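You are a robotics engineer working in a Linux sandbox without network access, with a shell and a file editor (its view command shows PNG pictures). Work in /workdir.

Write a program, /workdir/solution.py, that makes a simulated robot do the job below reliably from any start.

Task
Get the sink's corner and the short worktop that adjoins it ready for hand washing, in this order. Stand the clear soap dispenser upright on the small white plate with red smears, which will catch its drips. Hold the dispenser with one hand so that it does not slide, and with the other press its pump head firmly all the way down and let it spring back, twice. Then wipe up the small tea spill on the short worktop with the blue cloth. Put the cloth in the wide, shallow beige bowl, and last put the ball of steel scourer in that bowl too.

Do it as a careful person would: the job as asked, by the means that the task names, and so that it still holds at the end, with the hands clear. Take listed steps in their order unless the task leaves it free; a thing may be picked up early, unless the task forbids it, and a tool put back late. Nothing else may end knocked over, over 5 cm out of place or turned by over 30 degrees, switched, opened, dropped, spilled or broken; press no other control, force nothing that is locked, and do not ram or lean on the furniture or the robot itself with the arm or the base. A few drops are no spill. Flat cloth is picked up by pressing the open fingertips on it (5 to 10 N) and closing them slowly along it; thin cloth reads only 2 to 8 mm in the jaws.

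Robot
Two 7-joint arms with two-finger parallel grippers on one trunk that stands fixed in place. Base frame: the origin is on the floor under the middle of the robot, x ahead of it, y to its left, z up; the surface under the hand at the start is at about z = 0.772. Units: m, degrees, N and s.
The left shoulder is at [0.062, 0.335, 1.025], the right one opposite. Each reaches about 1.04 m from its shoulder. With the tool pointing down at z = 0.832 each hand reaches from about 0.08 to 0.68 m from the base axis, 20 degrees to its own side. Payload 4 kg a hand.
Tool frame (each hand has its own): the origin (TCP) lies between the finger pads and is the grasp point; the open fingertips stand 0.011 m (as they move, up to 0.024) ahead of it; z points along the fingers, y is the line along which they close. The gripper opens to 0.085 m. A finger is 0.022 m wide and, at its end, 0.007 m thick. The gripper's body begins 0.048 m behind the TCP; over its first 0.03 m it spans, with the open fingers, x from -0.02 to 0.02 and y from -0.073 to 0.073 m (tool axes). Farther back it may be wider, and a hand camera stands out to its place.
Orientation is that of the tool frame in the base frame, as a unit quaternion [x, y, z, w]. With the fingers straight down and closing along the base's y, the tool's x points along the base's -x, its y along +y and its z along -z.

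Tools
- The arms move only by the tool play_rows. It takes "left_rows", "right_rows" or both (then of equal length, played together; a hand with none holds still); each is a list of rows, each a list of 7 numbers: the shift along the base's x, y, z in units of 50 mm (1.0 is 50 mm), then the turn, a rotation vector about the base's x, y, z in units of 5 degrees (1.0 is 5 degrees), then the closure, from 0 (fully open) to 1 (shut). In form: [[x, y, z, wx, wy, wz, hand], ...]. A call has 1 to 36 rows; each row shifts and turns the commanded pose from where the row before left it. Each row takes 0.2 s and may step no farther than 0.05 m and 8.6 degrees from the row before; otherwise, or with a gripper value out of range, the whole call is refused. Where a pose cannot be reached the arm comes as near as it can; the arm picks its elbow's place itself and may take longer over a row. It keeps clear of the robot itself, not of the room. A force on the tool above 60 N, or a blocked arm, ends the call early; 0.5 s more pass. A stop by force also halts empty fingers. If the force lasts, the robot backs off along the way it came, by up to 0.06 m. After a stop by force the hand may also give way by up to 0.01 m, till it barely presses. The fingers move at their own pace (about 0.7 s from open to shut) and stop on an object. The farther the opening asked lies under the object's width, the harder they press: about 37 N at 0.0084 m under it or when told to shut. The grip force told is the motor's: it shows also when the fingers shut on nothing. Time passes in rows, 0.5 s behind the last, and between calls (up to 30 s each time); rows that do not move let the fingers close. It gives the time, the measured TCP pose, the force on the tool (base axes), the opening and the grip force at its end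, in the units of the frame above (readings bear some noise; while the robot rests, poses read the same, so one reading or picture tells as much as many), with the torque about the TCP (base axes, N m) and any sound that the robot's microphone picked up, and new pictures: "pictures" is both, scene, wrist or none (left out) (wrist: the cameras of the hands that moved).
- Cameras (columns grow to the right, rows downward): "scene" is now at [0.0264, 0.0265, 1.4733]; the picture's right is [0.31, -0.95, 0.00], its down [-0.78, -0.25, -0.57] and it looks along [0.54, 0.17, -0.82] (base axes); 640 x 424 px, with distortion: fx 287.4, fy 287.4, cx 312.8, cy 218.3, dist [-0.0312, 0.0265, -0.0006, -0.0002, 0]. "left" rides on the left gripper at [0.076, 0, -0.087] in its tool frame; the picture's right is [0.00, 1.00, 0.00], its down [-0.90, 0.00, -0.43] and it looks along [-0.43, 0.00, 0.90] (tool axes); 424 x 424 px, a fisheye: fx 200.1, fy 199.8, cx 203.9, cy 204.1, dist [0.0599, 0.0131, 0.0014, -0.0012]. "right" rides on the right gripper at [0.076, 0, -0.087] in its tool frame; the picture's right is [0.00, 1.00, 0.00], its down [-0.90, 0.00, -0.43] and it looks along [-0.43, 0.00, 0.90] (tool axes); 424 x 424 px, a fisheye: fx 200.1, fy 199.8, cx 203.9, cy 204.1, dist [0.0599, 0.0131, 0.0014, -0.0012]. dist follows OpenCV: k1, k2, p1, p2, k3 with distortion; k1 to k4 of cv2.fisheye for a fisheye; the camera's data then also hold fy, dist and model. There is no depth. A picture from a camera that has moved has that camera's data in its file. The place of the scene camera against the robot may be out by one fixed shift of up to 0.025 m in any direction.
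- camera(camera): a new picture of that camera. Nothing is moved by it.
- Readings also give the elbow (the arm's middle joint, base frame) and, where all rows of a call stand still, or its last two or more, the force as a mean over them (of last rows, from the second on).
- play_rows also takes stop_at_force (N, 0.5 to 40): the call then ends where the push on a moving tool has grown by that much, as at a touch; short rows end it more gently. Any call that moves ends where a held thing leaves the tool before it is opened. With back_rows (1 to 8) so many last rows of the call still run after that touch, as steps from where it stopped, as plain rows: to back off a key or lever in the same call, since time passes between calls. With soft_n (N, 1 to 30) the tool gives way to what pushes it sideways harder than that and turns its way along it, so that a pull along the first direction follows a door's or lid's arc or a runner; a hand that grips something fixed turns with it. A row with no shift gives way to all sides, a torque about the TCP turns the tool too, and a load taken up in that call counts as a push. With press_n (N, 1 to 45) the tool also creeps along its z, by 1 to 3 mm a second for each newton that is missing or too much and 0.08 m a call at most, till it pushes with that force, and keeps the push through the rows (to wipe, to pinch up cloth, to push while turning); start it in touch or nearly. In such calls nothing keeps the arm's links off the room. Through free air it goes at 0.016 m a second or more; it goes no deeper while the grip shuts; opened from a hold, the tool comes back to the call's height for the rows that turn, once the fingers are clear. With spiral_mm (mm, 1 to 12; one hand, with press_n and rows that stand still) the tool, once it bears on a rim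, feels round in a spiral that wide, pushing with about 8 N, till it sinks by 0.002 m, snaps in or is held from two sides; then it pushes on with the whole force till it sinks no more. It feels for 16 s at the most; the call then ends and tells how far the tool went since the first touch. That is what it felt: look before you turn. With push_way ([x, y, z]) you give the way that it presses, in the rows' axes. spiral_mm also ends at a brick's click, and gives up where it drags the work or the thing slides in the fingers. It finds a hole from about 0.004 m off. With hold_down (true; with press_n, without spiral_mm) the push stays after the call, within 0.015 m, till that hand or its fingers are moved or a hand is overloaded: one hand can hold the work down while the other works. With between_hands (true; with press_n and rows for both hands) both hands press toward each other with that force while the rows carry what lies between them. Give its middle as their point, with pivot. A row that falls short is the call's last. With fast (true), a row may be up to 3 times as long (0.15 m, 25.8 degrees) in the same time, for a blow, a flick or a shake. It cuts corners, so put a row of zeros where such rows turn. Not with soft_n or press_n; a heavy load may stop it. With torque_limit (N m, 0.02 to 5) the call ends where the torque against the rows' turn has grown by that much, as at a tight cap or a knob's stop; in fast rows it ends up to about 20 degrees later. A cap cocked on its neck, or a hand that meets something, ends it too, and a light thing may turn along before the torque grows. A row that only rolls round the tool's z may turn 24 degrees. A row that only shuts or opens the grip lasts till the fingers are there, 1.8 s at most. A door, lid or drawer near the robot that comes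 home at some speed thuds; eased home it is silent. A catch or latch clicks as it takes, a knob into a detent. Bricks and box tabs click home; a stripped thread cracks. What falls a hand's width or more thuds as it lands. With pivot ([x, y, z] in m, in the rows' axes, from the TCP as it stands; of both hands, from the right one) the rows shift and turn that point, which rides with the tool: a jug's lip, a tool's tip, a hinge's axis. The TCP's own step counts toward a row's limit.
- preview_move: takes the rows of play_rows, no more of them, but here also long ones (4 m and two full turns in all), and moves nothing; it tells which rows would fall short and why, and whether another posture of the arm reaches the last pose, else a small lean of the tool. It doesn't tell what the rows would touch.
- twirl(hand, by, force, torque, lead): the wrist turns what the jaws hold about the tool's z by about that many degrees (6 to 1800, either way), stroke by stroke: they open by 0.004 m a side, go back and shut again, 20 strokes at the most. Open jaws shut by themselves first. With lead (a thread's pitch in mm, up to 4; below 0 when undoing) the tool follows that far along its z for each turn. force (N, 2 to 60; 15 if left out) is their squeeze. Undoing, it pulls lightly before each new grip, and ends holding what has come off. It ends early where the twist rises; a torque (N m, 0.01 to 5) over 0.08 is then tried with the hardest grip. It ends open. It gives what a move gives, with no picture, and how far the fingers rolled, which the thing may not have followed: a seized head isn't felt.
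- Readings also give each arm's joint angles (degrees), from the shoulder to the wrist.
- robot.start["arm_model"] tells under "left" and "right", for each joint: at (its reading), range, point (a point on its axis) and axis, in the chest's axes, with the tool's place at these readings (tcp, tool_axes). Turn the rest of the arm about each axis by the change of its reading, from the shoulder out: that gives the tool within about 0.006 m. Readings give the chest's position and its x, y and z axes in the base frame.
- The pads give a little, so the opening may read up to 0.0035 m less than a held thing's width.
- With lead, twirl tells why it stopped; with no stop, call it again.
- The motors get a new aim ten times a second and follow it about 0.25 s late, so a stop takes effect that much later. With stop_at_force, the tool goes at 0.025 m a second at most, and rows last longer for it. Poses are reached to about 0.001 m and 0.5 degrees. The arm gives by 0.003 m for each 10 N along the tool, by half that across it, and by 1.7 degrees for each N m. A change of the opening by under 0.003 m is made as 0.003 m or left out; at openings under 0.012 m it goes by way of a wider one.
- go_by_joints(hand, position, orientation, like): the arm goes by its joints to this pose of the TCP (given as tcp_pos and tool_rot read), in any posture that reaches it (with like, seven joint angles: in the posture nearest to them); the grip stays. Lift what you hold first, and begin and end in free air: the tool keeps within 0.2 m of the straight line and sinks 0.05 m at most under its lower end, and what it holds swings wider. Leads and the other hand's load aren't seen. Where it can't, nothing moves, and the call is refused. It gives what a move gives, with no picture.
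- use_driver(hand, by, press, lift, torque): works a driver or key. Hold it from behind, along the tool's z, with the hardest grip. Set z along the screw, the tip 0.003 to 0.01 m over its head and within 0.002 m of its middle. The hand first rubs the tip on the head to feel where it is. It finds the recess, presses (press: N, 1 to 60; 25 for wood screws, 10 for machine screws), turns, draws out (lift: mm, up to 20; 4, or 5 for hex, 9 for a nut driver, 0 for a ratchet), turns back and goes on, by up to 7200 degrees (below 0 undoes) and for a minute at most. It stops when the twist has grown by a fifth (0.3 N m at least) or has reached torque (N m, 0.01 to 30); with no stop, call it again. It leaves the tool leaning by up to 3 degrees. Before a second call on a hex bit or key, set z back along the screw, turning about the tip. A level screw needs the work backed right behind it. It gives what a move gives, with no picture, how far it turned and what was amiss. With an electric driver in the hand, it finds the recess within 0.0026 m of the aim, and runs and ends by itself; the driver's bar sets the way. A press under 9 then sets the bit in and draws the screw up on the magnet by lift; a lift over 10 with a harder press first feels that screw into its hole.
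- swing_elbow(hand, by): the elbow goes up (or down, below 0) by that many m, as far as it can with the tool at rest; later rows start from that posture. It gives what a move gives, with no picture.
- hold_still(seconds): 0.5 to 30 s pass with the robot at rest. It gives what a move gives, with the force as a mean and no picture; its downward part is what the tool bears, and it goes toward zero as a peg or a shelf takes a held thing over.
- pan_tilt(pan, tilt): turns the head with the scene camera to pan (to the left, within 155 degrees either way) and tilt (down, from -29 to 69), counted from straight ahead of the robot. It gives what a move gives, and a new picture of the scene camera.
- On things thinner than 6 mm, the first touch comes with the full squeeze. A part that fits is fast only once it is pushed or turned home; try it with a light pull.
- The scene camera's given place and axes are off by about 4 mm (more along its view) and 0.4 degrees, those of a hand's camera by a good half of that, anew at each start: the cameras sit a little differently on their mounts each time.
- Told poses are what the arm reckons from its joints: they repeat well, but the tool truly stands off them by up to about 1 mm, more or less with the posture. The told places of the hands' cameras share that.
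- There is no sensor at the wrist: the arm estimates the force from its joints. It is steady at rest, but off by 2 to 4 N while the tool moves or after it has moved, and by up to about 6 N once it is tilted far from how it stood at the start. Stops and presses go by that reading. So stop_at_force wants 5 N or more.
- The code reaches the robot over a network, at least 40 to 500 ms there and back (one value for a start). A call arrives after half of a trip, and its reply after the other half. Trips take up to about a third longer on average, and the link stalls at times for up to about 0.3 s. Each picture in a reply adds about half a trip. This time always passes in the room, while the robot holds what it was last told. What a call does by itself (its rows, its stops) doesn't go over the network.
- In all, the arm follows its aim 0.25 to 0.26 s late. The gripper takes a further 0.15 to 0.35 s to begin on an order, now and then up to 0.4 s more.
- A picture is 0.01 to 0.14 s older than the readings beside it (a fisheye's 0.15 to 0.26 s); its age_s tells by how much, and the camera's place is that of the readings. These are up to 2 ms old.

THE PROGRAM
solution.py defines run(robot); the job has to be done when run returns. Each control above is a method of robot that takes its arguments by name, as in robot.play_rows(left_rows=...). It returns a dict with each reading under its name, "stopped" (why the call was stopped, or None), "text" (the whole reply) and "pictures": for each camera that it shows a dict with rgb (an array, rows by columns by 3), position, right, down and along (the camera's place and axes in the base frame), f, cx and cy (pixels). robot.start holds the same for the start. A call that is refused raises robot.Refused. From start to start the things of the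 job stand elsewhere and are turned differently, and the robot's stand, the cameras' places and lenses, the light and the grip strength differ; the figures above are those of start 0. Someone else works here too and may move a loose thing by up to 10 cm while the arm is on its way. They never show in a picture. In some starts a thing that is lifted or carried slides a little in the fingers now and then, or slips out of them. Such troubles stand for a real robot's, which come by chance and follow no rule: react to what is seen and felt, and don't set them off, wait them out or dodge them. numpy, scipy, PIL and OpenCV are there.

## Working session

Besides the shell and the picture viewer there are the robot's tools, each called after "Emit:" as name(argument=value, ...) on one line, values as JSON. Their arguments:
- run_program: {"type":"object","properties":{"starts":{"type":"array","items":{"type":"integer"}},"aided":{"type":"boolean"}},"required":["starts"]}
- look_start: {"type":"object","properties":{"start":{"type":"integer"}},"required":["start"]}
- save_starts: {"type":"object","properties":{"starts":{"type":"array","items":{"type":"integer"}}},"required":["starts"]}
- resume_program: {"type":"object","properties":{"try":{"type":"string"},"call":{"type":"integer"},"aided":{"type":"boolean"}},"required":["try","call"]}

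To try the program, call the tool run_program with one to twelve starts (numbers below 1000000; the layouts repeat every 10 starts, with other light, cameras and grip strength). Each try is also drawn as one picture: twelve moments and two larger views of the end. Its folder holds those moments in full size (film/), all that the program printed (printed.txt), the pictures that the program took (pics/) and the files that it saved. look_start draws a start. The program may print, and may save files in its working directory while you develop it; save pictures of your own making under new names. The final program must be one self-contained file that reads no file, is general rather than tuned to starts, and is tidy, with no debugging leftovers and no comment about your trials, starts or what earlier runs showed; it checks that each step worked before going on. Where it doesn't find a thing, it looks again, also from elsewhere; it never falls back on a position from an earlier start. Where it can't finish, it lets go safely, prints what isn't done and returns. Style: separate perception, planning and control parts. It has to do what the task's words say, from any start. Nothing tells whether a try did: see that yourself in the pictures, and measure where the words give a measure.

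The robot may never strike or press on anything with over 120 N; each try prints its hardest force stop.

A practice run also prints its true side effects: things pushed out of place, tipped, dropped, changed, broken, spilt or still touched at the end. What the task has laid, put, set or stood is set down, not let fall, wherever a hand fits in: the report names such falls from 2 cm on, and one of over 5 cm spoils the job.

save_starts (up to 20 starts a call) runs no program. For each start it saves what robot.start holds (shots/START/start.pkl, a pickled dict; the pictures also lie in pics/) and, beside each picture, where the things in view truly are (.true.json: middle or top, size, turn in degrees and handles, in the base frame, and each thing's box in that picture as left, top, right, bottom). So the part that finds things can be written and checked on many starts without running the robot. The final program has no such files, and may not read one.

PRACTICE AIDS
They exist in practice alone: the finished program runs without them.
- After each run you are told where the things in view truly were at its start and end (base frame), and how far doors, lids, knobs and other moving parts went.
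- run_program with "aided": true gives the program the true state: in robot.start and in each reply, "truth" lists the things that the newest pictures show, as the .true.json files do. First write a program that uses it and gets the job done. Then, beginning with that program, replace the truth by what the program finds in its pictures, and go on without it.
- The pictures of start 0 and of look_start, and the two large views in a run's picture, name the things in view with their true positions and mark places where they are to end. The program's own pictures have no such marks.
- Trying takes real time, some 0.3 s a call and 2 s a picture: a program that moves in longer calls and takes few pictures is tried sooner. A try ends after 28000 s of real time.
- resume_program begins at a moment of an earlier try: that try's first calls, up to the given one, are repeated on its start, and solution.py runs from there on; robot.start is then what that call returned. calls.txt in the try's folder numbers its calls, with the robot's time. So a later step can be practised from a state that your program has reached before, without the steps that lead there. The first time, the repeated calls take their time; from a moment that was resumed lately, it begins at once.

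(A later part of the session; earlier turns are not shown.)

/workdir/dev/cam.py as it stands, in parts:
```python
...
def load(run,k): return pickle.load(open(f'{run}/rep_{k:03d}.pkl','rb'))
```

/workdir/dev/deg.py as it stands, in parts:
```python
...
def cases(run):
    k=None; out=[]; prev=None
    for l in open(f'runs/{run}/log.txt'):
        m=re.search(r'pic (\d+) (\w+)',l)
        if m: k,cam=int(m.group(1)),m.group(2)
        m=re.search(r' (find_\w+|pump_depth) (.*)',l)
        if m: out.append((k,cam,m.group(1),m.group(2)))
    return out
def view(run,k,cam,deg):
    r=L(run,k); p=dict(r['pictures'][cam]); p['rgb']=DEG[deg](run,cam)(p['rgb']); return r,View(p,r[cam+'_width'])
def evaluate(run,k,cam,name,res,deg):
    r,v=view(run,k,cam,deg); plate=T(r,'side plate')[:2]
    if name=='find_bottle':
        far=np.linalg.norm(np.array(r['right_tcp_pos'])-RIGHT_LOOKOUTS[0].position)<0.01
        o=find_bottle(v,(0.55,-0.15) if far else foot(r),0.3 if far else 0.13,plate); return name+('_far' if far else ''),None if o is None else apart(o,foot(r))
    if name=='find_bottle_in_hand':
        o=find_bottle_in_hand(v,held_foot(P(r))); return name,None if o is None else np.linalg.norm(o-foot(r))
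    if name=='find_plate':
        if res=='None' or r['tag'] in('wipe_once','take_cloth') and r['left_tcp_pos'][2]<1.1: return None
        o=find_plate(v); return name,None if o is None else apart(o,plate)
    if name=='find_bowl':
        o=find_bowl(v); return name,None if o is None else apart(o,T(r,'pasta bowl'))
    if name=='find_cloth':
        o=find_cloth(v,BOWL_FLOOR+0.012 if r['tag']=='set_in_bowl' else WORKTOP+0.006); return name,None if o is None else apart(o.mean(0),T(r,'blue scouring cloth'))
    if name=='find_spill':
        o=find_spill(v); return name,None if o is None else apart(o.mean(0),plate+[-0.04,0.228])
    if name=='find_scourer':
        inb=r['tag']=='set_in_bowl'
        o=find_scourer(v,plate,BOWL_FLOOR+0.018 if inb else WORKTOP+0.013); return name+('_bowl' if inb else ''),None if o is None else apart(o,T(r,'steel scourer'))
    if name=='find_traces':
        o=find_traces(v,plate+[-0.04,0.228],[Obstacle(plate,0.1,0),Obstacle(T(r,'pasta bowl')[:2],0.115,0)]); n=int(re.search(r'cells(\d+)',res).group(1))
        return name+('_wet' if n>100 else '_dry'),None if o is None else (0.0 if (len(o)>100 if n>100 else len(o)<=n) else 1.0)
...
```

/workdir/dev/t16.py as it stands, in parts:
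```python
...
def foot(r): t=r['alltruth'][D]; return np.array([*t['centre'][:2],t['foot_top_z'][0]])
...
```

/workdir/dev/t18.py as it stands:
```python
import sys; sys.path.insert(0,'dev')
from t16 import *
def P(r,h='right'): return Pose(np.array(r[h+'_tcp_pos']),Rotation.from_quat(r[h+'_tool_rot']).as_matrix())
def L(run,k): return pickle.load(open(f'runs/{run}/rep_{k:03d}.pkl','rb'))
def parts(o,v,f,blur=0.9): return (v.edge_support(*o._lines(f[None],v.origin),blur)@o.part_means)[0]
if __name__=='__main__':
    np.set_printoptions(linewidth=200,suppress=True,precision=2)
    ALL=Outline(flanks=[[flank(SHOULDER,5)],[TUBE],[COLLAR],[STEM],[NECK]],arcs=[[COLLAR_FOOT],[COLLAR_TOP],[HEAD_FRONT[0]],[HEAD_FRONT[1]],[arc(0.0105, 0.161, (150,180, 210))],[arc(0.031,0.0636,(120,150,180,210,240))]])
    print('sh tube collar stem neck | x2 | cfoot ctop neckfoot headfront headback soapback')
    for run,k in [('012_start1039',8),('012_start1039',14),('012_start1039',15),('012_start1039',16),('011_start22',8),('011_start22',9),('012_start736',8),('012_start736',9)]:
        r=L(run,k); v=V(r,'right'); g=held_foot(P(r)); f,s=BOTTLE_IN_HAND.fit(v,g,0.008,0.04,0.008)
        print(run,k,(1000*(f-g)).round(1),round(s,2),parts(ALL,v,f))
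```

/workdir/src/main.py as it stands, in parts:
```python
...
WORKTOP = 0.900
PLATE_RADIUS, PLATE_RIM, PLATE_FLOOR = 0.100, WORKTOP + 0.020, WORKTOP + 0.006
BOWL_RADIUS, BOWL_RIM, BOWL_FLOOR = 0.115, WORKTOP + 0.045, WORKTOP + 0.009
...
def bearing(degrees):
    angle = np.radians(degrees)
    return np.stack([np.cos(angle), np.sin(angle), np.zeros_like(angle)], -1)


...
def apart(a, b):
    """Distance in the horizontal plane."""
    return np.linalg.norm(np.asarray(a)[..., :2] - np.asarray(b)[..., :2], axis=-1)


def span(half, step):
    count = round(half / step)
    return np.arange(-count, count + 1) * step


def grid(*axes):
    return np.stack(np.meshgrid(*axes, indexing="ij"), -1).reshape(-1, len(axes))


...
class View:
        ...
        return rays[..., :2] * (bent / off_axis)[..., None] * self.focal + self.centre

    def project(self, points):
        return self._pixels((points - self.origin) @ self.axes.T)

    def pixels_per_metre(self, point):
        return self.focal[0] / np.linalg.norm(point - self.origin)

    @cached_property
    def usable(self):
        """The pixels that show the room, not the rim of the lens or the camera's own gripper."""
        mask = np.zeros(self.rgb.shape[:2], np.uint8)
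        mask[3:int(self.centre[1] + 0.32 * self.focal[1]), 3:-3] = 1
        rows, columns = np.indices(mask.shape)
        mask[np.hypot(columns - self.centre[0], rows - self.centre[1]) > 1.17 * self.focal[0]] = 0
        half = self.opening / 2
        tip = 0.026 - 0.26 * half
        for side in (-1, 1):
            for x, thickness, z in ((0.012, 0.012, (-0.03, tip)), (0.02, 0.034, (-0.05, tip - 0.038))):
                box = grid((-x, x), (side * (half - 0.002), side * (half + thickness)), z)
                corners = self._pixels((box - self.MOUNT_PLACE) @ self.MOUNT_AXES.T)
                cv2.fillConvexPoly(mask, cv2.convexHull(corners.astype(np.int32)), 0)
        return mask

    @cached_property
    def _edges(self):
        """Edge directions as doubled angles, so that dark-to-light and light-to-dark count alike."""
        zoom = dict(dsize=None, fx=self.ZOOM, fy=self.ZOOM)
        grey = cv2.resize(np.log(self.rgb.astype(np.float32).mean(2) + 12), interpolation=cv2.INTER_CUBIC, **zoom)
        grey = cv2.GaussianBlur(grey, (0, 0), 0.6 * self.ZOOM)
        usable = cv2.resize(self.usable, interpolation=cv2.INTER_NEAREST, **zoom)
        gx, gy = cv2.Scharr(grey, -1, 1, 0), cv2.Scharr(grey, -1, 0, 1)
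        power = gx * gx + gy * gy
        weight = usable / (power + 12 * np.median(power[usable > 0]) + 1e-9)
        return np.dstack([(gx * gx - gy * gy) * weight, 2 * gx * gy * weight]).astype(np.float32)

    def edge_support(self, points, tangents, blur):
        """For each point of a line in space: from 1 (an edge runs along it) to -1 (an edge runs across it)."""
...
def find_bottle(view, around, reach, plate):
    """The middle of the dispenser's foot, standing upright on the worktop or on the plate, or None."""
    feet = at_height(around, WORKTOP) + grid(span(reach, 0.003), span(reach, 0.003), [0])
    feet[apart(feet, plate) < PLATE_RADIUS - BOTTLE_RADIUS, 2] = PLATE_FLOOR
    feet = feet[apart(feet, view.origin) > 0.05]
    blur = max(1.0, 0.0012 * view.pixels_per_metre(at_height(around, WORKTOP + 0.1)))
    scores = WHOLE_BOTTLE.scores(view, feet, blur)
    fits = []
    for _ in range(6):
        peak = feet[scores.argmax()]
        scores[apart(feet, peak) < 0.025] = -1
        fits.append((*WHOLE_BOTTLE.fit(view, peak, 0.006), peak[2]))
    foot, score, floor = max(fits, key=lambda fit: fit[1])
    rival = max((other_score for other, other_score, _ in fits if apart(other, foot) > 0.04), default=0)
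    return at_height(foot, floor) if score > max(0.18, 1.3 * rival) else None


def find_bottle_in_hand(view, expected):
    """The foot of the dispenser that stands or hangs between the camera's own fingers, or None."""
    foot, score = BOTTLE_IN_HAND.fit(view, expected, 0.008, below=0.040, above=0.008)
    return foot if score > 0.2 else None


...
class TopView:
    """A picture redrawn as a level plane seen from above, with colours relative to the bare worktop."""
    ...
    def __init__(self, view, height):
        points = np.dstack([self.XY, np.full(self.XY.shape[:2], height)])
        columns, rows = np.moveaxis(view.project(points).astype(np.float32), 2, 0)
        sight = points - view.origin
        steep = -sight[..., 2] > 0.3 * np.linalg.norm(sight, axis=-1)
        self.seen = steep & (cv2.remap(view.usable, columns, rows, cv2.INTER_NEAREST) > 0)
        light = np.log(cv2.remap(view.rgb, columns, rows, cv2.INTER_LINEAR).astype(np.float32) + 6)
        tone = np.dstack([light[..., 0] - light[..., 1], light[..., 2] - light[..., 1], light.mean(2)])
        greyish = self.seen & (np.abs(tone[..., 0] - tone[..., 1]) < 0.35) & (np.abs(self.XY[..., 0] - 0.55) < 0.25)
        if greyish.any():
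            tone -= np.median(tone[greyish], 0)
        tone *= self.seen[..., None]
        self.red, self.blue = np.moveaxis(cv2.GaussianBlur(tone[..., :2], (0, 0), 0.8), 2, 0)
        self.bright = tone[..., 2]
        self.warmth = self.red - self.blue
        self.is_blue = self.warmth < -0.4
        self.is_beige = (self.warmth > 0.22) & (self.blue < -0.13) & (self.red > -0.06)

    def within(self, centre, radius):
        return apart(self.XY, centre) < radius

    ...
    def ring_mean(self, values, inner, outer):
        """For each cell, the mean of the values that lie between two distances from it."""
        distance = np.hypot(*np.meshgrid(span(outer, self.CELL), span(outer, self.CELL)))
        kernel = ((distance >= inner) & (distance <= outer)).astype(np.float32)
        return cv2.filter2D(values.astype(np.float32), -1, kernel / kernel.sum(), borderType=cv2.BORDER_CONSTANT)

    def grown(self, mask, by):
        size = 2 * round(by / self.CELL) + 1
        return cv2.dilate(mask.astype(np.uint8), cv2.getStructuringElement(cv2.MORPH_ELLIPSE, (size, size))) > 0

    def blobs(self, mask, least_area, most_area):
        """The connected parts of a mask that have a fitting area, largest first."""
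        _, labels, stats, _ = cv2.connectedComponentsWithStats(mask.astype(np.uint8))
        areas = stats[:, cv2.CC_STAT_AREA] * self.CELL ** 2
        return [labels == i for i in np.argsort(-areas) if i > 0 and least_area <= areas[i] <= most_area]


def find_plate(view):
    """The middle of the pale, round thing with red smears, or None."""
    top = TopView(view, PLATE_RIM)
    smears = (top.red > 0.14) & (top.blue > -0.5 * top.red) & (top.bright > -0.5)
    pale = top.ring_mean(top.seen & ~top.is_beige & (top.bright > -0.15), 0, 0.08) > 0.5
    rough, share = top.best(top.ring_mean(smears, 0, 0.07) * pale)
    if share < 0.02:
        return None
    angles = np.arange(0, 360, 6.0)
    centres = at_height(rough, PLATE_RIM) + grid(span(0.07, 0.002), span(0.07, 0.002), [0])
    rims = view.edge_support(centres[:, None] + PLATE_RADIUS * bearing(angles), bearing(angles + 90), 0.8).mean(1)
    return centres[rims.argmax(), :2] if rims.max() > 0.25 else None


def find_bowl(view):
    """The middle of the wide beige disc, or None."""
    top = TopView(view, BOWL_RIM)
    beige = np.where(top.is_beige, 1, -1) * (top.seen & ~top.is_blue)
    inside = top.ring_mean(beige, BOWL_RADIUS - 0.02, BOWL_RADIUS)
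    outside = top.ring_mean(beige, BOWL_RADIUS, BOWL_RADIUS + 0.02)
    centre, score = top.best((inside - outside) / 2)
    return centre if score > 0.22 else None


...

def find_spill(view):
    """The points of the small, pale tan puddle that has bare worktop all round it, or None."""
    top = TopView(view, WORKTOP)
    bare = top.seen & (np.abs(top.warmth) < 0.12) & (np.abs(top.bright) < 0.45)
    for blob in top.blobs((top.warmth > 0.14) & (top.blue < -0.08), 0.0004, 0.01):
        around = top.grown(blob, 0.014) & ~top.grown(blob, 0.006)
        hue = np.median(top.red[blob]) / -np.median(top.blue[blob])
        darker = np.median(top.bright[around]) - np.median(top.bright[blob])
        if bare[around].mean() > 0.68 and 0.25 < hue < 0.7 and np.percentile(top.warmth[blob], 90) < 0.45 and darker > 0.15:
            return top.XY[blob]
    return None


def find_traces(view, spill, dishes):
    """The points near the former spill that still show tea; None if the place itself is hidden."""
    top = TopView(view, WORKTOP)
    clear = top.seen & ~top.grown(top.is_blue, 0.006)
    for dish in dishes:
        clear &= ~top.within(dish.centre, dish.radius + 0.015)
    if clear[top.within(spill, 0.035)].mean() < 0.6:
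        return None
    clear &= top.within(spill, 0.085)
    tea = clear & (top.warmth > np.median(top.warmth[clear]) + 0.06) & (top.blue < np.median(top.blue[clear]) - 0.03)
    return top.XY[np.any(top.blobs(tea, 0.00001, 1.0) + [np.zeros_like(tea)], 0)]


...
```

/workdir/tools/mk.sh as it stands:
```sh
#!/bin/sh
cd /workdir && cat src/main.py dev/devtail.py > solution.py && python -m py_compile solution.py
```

```bash
cd /workdir && cp src/main.py src/main_v1.py && python - <<'E'
s=open('src/main.py').read()
def rep(a,b,n=1):
    global s
    assert s.count(a)==n,(a,s.count(a)); s=s.replace(a,b)
def between(a,b,new):
    global s
    i=s.index(a); j=s.index(b,i); s=s[:i]+new+s[j:]

rep('''    @cached_property
    def usable(self):''','''    @cached_property
    def grey_warmth(self):
        """How much more red than blue a grey thing looks, told by the gripper's body at the picture's foot."""
        column, row = np.rint(self.centre + (0.0, 0.88) * self.focal).astype(int)
        body = self.rgb[row - 15:row + 15, column - 45:column + 45] + 6.0
        return np.median(np.log(body[..., 0] / body[..., 2]))

    @cached_property
    def usable(self):''')
rep('''        greyish = self.seen & (np.abs(tone[..., 0] - tone[..., 1]) < 0.35) & (np.abs(self.XY[..., 0] - 0.55) < 0.25)
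''','''        greyish = np.abs(tone[..., 0] - tone[..., 1] - view.grey_warmth - 0.1) < 0.25
        greyish &= self.seen & (np.abs(self.XY[..., 0] - 0.55) < 0.25)
''')
between("def find_plate(view):","def find_bowl",'''def find_plate(view):
    """The middle of the pale thing that has red smears and a round rim of the plate's size, or None."""
    top = TopView(view, PLATE_RIM)
    smears = (top.red > 0.04) & (top.blue > -1.5 * top.red) & (top.bright > -0.5)
    pale = top.seen & ~top.is_beige & (top.bright > -0.15)
    likely = (top.ring_mean(smears, 0, 0.07) > 0.002) & (top.ring_mean(pale, 0, 0.08) > 0.5)
    centres = top.XY[::2, ::2][likely[::2, ::2]]
    if len(centres) == 0:
        return None
    centres = centres[rim_scores(view, centres, PLATE_RADIUS, PLATE_RIM).argmax()] + grid(*[span(0.004, 0.001)] * 2)
    scores = rim_scores(view, centres, PLATE_RADIUS, PLATE_RIM)
    return centres[scores.argmax()] if scores.max() > 0.25 else None


''')
rep('''def find_plate(view):''','''def rim_scores(view, centres, radius, height):
    """How well the picture's edges follow a level circle round each of the centres."""
    angles = np.arange(0, 360, 6.0)
    points = np.column_stack([centres, np.full(len(centres), height)])[:, None] + radius * bearing(angles)
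    return view.edge_support(points, bearing(angles + 90), 0.8).mean(1)


def find_plate(view):''')
between("def find_spill(view):","def find_traces",'''def find_spill(view, plate):
    """The points of the small tan puddle with bare worktop all round it, not on the plate's sink side, or None."""
    top = TopView(view, WORKTOP)
    bare = top.seen & (np.abs(top.warmth) < 0.12) & (np.abs(top.bright) < 0.45)
    tan = (top.warmth > 0.14) & (top.blue < -0.08) & (top.XY[..., 1] > plate[1] - PLATE_RADIUS)
    for blob in top.blobs(tan, 0.0004, 0.01):
        around = top.grown(blob, 0.014) & ~top.grown(blob, 0.006)
        if bare[around].mean() > 0.68 and np.median(top.red[blob]) < -0.7 * np.median(top.blue[blob]):
            return top.XY[blob]
    return None


''')
rep("score > max(0.18, 1.3 * rival)","score > max(0.11, 1.3 * rival)")
rep("return foot if score > 0.2 else None","return foot if score > 0.12 else None")
open('src/main.py','w').write(s)
d=open('dev/deg.py').read().replace("o=find_spill(v)","o=find_spill(v,plate)")
open('dev/deg.py','w').write(d)
E
time ( (python dev/deg.py none,hi300,hi250,lo60 plate,spill,bowl,cloth,traces,scourer > /tmp/d1 &  python dev/deg.py blur,noise,warm,cold plate,spill,bowl,cloth,traces,scourer > /tmp/d2; wait) ); cat /tmp/d1 /tmp/d2
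cat > dev/t22.py <<'E'
import sys,time; sys.path.insert(0,'dev')
from deg import *
plate=np.array([0.447,-0.03])
for k in range(1,6):
    v=V(L('012_start231',k),'left'); t=time.time(); p=find_plate(v); t=time.time()-t; s=find_spill(v,plate); print(p,round(t,2),s if s is None else s.mean(0))
# false positives over every recorded picture
from collections import Counter
c=Counter()
for run in ['010_start0']+['011_start2%d'%i for i in range(1,10)]:
    for f in sorted(glob.glob(f'runs/{run}/rep_*.pkl')):
        r=pickle.load(open(f,'rb')); cam=list(r['pictures'])[0]; v=V(r,cam); pl=T(r,'side plate')[:2]
        p=find_plate(v); st='none' if p is None else 'ok' if apart(p,pl)<0.012 else 'BAD'; c['plate',cam,st]+=1
        if st=='BAD': print(f,cam,r['tag'],p,pl)
        if cam=='left':
            s=find_spill(v,pl); st='none' if s is None else 'ok' if apart(s.mean(0),pl+[-0.04,0.228])<0.02 else 'BAD'; c['spill',st]+=1
            if st=='BAD': print('spill',f,r['tag'],s.mean(0),len(s))
            b=find_bowl(v); st='none' if b is None else 'ok' if apart(b,T(r,'pasta bowl'))<0.015 else 'BAD'; c['bowl',st]+=1
            if st=='BAD': print('bowl',f,r['tag'],b)
            if r['tag']=='aim_nozzle' and r['left_tcp_pos'][2]<1.15:
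                b=find_bottle(v,foot(r),0.13,pl); c['bottle overhead','none' if b is None else int(1000*apart(b,foot(r))//4*4)]+=1
print(sorted(c.items(),key=str))
E
python dev/t22.py
```

```text
none plate 0/0/21 max6 | spill 0/0/10 max5 | bowl 0/0/50 max9 | cloth 0/0/40 max10 | traces_wet 0/0/10 max0 | traces_dry 0/0/20 max0 | scourer 0/0/30 max9 | scourer_bowl 0/0/10 max9
hi300 plate 0/3/21 max13 | spill 0/1/10 max13 | bowl 1/5/50 max9 | cloth 0/0/40 max10 | traces_wet 0/0/10 max0 | traces_dry 0/3/20 max0 | scourer 0/0/30 max10 | scourer_bowl 0/0/10 max10
hi250 plate 0/0/21 max6 | spill 0/0/10 max5 | bowl 0/0/50 max7 | cloth 0/0/40 max10 | traces_wet 0/0/10 max0 | traces_dry 0/4/20 max0 | scourer 0/0/30 max10 | scourer_bowl 0/0/10 max9
lo60 plate 0/0/21 max6 | spill 0/0/10 max5 | bowl 0/0/50 max9 | cloth 0/0/40 max11 | traces_wet 0/0/10 max0 | traces_dry 0/1/20 max0 | scourer 1/0/30 max9 | scourer_bowl 0/0/10 max9
blur plate 0/0/21 max6 | spill 0/0/10 max4 | bowl 0/0/50 max9 | cloth 0/0/40 max10 | traces_wet 0/0/10 max0 | traces_dry 0/0/20 max0 | scourer 5/0/30 max9 | scourer_bowl 0/0/10 max7
noise plate 0/0/21 max6 | spill 0/0/10 max4 | bowl 0/0/50 max7 | cloth 0/0/40 max10 | traces_wet 0/0/10 max0 | traces_dry 0/0/20 max0 | scourer 1/0/30 max9 | scourer_bowl 5/0/10 max12
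warm plate 0/0/21 max6 | spill 0/0/10 max5 | bowl 0/0/50 max9 | cloth 0/0/40 max10 | traces_wet 0/0/10 max0 | traces_dry 0/0/20 max0 | scourer 0/0/30 max9 | scourer_bowl 0/0/10 max9
cold plate 0/0/21 max6 | spill 0/0/10 max5 | bowl 0/0/50 max9 | cloth 0/0/40 max11 | traces_wet 0/0/10 max0 | traces_dry 0/1/20 max0 | scourer 0/0/30 max9 | scourer_bowl 0/0/10 max9
[ 0.444 -0.03 ] 0.09 [0.40272879 0.19869551]
None 0.06 None
[ 0.444 -0.029] 0.07 [0.40176014 0.20009524]
[ 0.444 -0.018] 0.07 [0.40452843 0.19732441]
None 0.07 [0.40349543 0.1968702 ]
runs/010_start0/rep_012.pkl right carry_bottle_to_plate [0.388 0.182] [ 0.447 -0.08 ]
runs/011_start27/rep_024.pkl right pump_twice [0.706 0.217] [ 0.447 -0.03 ]
runs/011_start27/rep_025.pkl right pump_twice [0.704 0.216] [ 0.448 -0.03 ]
[(('bottle overhead', 0), 17), (('bottle overhead', 4), 6), (('bowl', 'none'), 42), (('bowl', 'ok'), 193), (('plate', 'left', 'none'), 120), (('plate', 'left', 'ok'), 115), (('plate', 'right', 'BAD'), 3), (('plate', 'right', 'none'), 122), (('plate', 'right', 'ok'), 76), (('spill', 'none'), 100), (('spill', 'ok'), 135)]
real	0m47.741s
user	1m24.334s
sys	0m3.613s
```

```bash
cd /workdir && python - <<'E'
s=open('src/main.py').read()
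i=s.index("def rim_scores"); j=s.index("def find_bowl")
s=s[:i]+'''def fit_rim(view, centres, radius, height):
    """The middle of the level circle, near one of the centres, that the edges follow best; or None."""
    angles = np.arange(0, 360, 6.0)
    for blur in (1.4, 0.8):
        points = np.column_stack([centres, np.full(len(centres), height)])[:, None] + radius * bearing(angles)
        scores = view.edge_support(points, bearing(angles + 90), blur).mean(1)
        best = centres[scores.argmax()]
        centres = best + grid(span(0.006, 0.001), span(0.006, 0.001))
    return best if scores.max() > 0.25 else None


def find_plate(view):
    """The middle of the pale thing that has red smears and a round rim of the plate's size, or None."""
    top = TopView(view, PLATE_RIM)
    smears = (top.red > 0.04) & (top.blue > -2 * top.red) & (top.bright > -0.5)
    pale = top.seen & ~top.is_beige & (top.bright > -0.15)
    likely = (top.ring_mean(smears, 0, PLATE_RADIUS) > 0.0005) & (top.ring_mean(pale, 0, 0.08) > 0.5)
    centres = top.XY[::3, ::3][likely[::3, ::3]]
    return fit_rim(view, centres, PLATE_RADIUS, PLATE_RIM) if len(centres) else None


'''+s[j:]
open('src/main.py','w').write(s)
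E
cat > dev/t23.py <<'E'
import sys; sys.path.insert(0,'dev')
from deg import *
def sc(view, plate, height):
    top = TopView(view, height)
    gx, gy = np.gradient(cv2.GaussianBlur(top.bright, (0, 0), 0.7))
    weight = ~top.grown(~top.seen, 0.006) / (gx * gx + gy * gy + 0.06 ** 2)
    xx, yy, xy = (top.ring_mean(product * weight, 0, 0.009) for product in (gx * gx, gy * gy, gx * gy))
    grain = xx + yy - np.hypot(xx - yy, 2 * xy)
    return top,(top.ring_mean(grain, 0, 0.024) - 2 * top.ring_mean(grain, 0.045, 0.065))* ~top.within(plate, PLATE_RADIUS)
runs=['010_start0']+['011_start2%d'%i for i in range(1,10)]
for deg in sys.argv[1].split(','):
  for i in range(4):
    out=[]
    for run in runs:
        c=[c for c in cases(run) if c[2]=='find_scourer'][i]; r,v=view(run,c[0],c[1],deg)
        top,s=sc(v,T(r,'side plate')[:2],BOWL_FLOOR+0.018 if i==3 else WORKTOP+0.013); t=T(r,'steel scourer'); o=top.best(s*~top.within(t,0.07))
        out.append('%2.0f/%2.0f'%(100*s[top.within(t,0.02)].max(),100*o[1])+('(%.2f,%.2f)'%tuple(o[0]) if o[1]>0.17 else ''))
    print('%-6s%d'%(deg,i),' '.join(out))
E
python dev/t23.py none,blur,noise; python dev/t22.py; python dev/deg.py hi300,noise plate
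```

```text
none  0 47/15 49/19(0.61,0.42) 40/20(0.61,0.36) 33/17(0.90,0.72) 48/21(0.61,0.36) 58/21(0.61,0.32) 43/17(0.61,0.41) 53/19(0.61,0.41) 33/18(0.61,0.41) 41/19(0.61,0.36)
none  1 57/20(0.67,0.51) 49/11 50/12 48/11 56/12 51/14 54/11 55/13 42/14 47/16
none  2 54/19(0.69,0.49) 50/12 42/10 48/11 53/10 52/10 52/ 5 57/ 5 46/ 8 42/13
none  3 39/21(0.25,0.30) 41/22(0.24,0.34) 49/23(0.59,0.38) 45/ 9 47/22(0.26,0.30) 51/18(0.24,0.24) 46/18(0.25,0.28) 51/24(0.26,0.32) 44/24(0.26,0.31) 53/ 9
blur  0 37/14 34/15 26/16 18/14 38/16 43/17(0.61,0.32) 25/14 35/15 21/15 25/16
blur  1 51/17 42/10 42/12 43/11 44/12 45/11 45/ 9 48/13 34/11 39/13
blur  2 51/16 46/ 8 38/ 7 45/ 7 46/ 6 47/ 6 45/ 5 50/ 4 41/ 6 36/10
blur  3 37/22(0.25,0.30) 37/22(0.24,0.34) 44/23(0.26,0.31) 41/ 9 40/20(0.26,0.30) 46/18(0.24,0.24) 44/19(0.25,0.28) 47/24(0.26,0.32) 39/24(0.26,0.31) 48/ 7
noise 0 41/ 9 42/11 31/11 27/19(0.90,0.72) 40/14 49/12 36/11 46/11 23/11 31/12
noise 1 52/10 44/12 45/12 41/12 51/11 45/ 9 49/ 9 49/13 36/11 41/17(0.90,-0.21)
noise 2 48/18(0.69,0.49) 44/11 39/ 8 43/ 8 47/ 9 45/10 46/ 8 50/ 5 40/ 7 36/17(0.80,0.37)
noise 3 21/15 26/16 33/20(0.59,0.37) 33/11 27/16 31/14 21/11 24/19(0.24,0.31) 21/17(0.25,0.31) 41/ 8
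[ 0.449 -0.019] 0.11 [0.40272879 0.19869551]
None 0.07 None
[ 0.444 -0.029] 0.09 [0.40176014 0.20009524]
[ 0.444 -0.018] 0.08 [0.40452843 0.19732441]
[0.702 0.151] 0.08 [0.40349543 0.1968702 ]
runs/010_start0/rep_009.pkl right carry_bottle_to_plate [0.495 0.204] [ 0.447 -0.08 ]
runs/010_start0/rep_010.pkl right carry_bottle_to_plate [0.495 0.21 ] [ 0.447 -0.08 ]
runs/010_start0/rep_011.pkl right carry_bottle_to_plate [0.376 0.178] [ 0.447 -0.08 ]
runs/010_start0/rep_012.pkl right carry_bottle_to_plate [0.387 0.185] [ 0.447 -0.08 ]
runs/011_start21/rep_009.pkl right carry_bottle_to_plate [0.383 0.221] [ 0.447 -0.03 ]
runs/011_start22/rep_019.pkl right carry_bottle_to_plate [0.387 0.185] [ 0.447 -0.08 ]
runs/011_start22/rep_020.pkl right carry_bottle_to_plate [0.409 0.189] [ 0.447 -0.08 ]
runs/011_start23/rep_010.pkl right carry_bottle_to_plate [ 0.771 -0.052] [ 0.397 -0.08 ]
runs/011_start24/rep_010.pkl right carry_bottle_to_plate [0.379 0.167] [ 0.447 -0.08 ]
runs/011_start27/rep_010.pkl right carry_bottle_to_plate [0.364 0.181] [ 0.447 -0.03 ]
runs/011_start27/rep_023.pkl right aim_nozzle [0.698 0.24 ] [ 0.447 -0.03 ]
runs/011_start27/rep_024.pkl right pump_twice [0.693 0.236] [ 0.447 -0.03 ]
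runs/011_start27/rep_025.pkl right pump_twice [0.692 0.234] [ 0.448 -0.03 ]
runs/011_start29/rep_010.pkl right carry_bottle_to_plate [0.431 0.182] [ 0.447 -0.08 ]
runs/011_start29/rep_011.pkl right carry_bottle_to_plate [0.385 0.176] [ 0.447 -0.08 ]
runs/011_start29/rep_018.pkl right aim_nozzle [0.377 0.18 ] [ 0.447 -0.08 ]
[(('bottle overhead', 0), 17), (('bottle overhead', 4), 6), (('bowl', 'none'), 42), (('bowl', 'ok'), 193), (('plate', 'left', 'none'), 120), (('plate', 'left', 'ok'), 115), (('plate', 'right', 'BAD'), 16), (('plate', 'right', 'none'), 112), (('plate', 'right', 'ok'), 73), (('spill', 'none'), 100), (('spill', 'ok'), 135)]
hi300 plate 0/11/21 max15
noise plate 0/0/21 max6
```

```bash
cd /workdir && python - <<'E'
import sys; sys.path.insert(0,'dev')
from deg import *
def med(self):
    zoom = dict(dsize=None, fx=self.ZOOM, fy=self.ZOOM)
    grey = cv2.resize(np.log(self.rgb.astype(np.float32).mean(2) + 12), interpolation=cv2.INTER_CUBIC, **zoom)
    grey = cv2.GaussianBlur(grey, (0, 0), 0.6 * self.ZOOM)
    usable = cv2.resize(self.usable, interpolation=cv2.INTER_NEAREST, **zoom)
    gx, gy = cv2.Scharr(grey, -1, 1, 0), cv2.Scharr(grey, -1, 0, 1)
    return np.median((gx*gx+gy*gy)[usable>0])
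for run in ['010_start0']+['011_start2%d'%i for i in range(1,10)]+['012_start231']:
    print(run,[round(float(med(V(r,list(r['pictures'])[0]))),4) for r in [L(run,k) for k in (1,2,3,5,8)]])
E
```

```text
010_start0 [0.0653, 0.0553, 0.0441, 0.0438, 0.0454]
011_start21 [0.0418, 0.0409, 0.0474, 0.0308, 0.0346]
011_start22 [0.047, 0.0456, 0.0403, 0.0423, 0.0421]
011_start23 [0.0422, 0.0551, 0.0506, 0.0432, 0.0427]
011_start24 [0.0384, 0.07, 0.0796, 0.0572, 0.066]
011_start25 [0.0514, 0.0834, 0.0611, 0.0561, 0.0589]
011_start26 [0.039, 0.0565, 0.0499, 0.0344, 0.0397]
011_start27 [0.0496, 0.0382, 0.0416, 0.0288, 0.0352]
011_start28 [0.0385, 0.0707, 0.0792, 0.0587, 0.0579]
011_start29 [0.0629, 0.0481, 0.0431, 0.0417, 0.0389]
012_start231 [0.0024, 0.0018, 0.0013, 0.0032, 0.0012]
```

```bash
cd /workdir && python - <<'E'
s=open('src/main.py').read()
def rep(a,b,n=1):
    global s
    assert s.count(a)==n,(a,s.count(a)); s=s.replace(a,b)
rep("weight = usable / (power + 12 * np.median(power[usable > 0]) + 1e-9)","weight = usable / (power + 12 * max(np.median(power[usable > 0]), 0.015))")
rep('''    likely = (top.ring_mean(smears, 0, PLATE_RADIUS) > 0.0005) & (top.ring_mean(pale, 0, 0.08) > 0.5)
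''','''    likely = top.grown(top.ring_mean(smears, 0, 0.06) > 0.003, 0.02) & (top.ring_mean(pale, 0, 0.08) > 0.5)
''')
open('src/main.py','w').write(s)
E
python dev/t22.py | cut -c1-400 | grep -v " right "; (python dev/deg.py hi300 plate,bottle,bottle_in_hand >/tmp/d1 & python dev/deg.py noise,lo60 plate,bottle,bottle_in_hand > /tmp/d2; wait); cat /tmp/d1 /tmp/d2
```

```text
[ 0.444 -0.03 ] 0.09 [0.40272879 0.19869551]
None 0.06 None
[ 0.444 -0.029] 0.07 [0.40176014 0.20009524]
[ 0.445 -0.03 ] 0.07 [0.40452843 0.19732441]
None 0.07 [0.40349543 0.1968702 ]
[(('bottle overhead', 0), 17), (('bottle overhead', 4), 6), (('bowl', 'none'), 42), (('bowl', 'ok'), 193), (('plate', 'left', 'none'), 120), (('plate', 'left', 'ok'), 115), (('plate', 'right', 'BAD'), 13), (('plate', 'right', 'none'), 114), (('plate', 'right', 'ok'), 74), (('spill', 'none'), 100), (('spill', 'ok'), 135)]
hi300 plate 0/3/21 max15 | bottle_far 7/0/21 max10 | bottle 2/2/33 max9 | bottle_in_hand 1/0/46 max9
noise plate 0/0/21 max6 | bottle_far 6/0/21 max7 | bottle 0/0/33 max9 | bottle_in_hand 0/0/46 max8
lo60 plate 0/0/21 max6 | bottle_far 3/0/21 max7 | bottle 0/0/33 max8 | bottle_in_hand 0/0/46 max7
```

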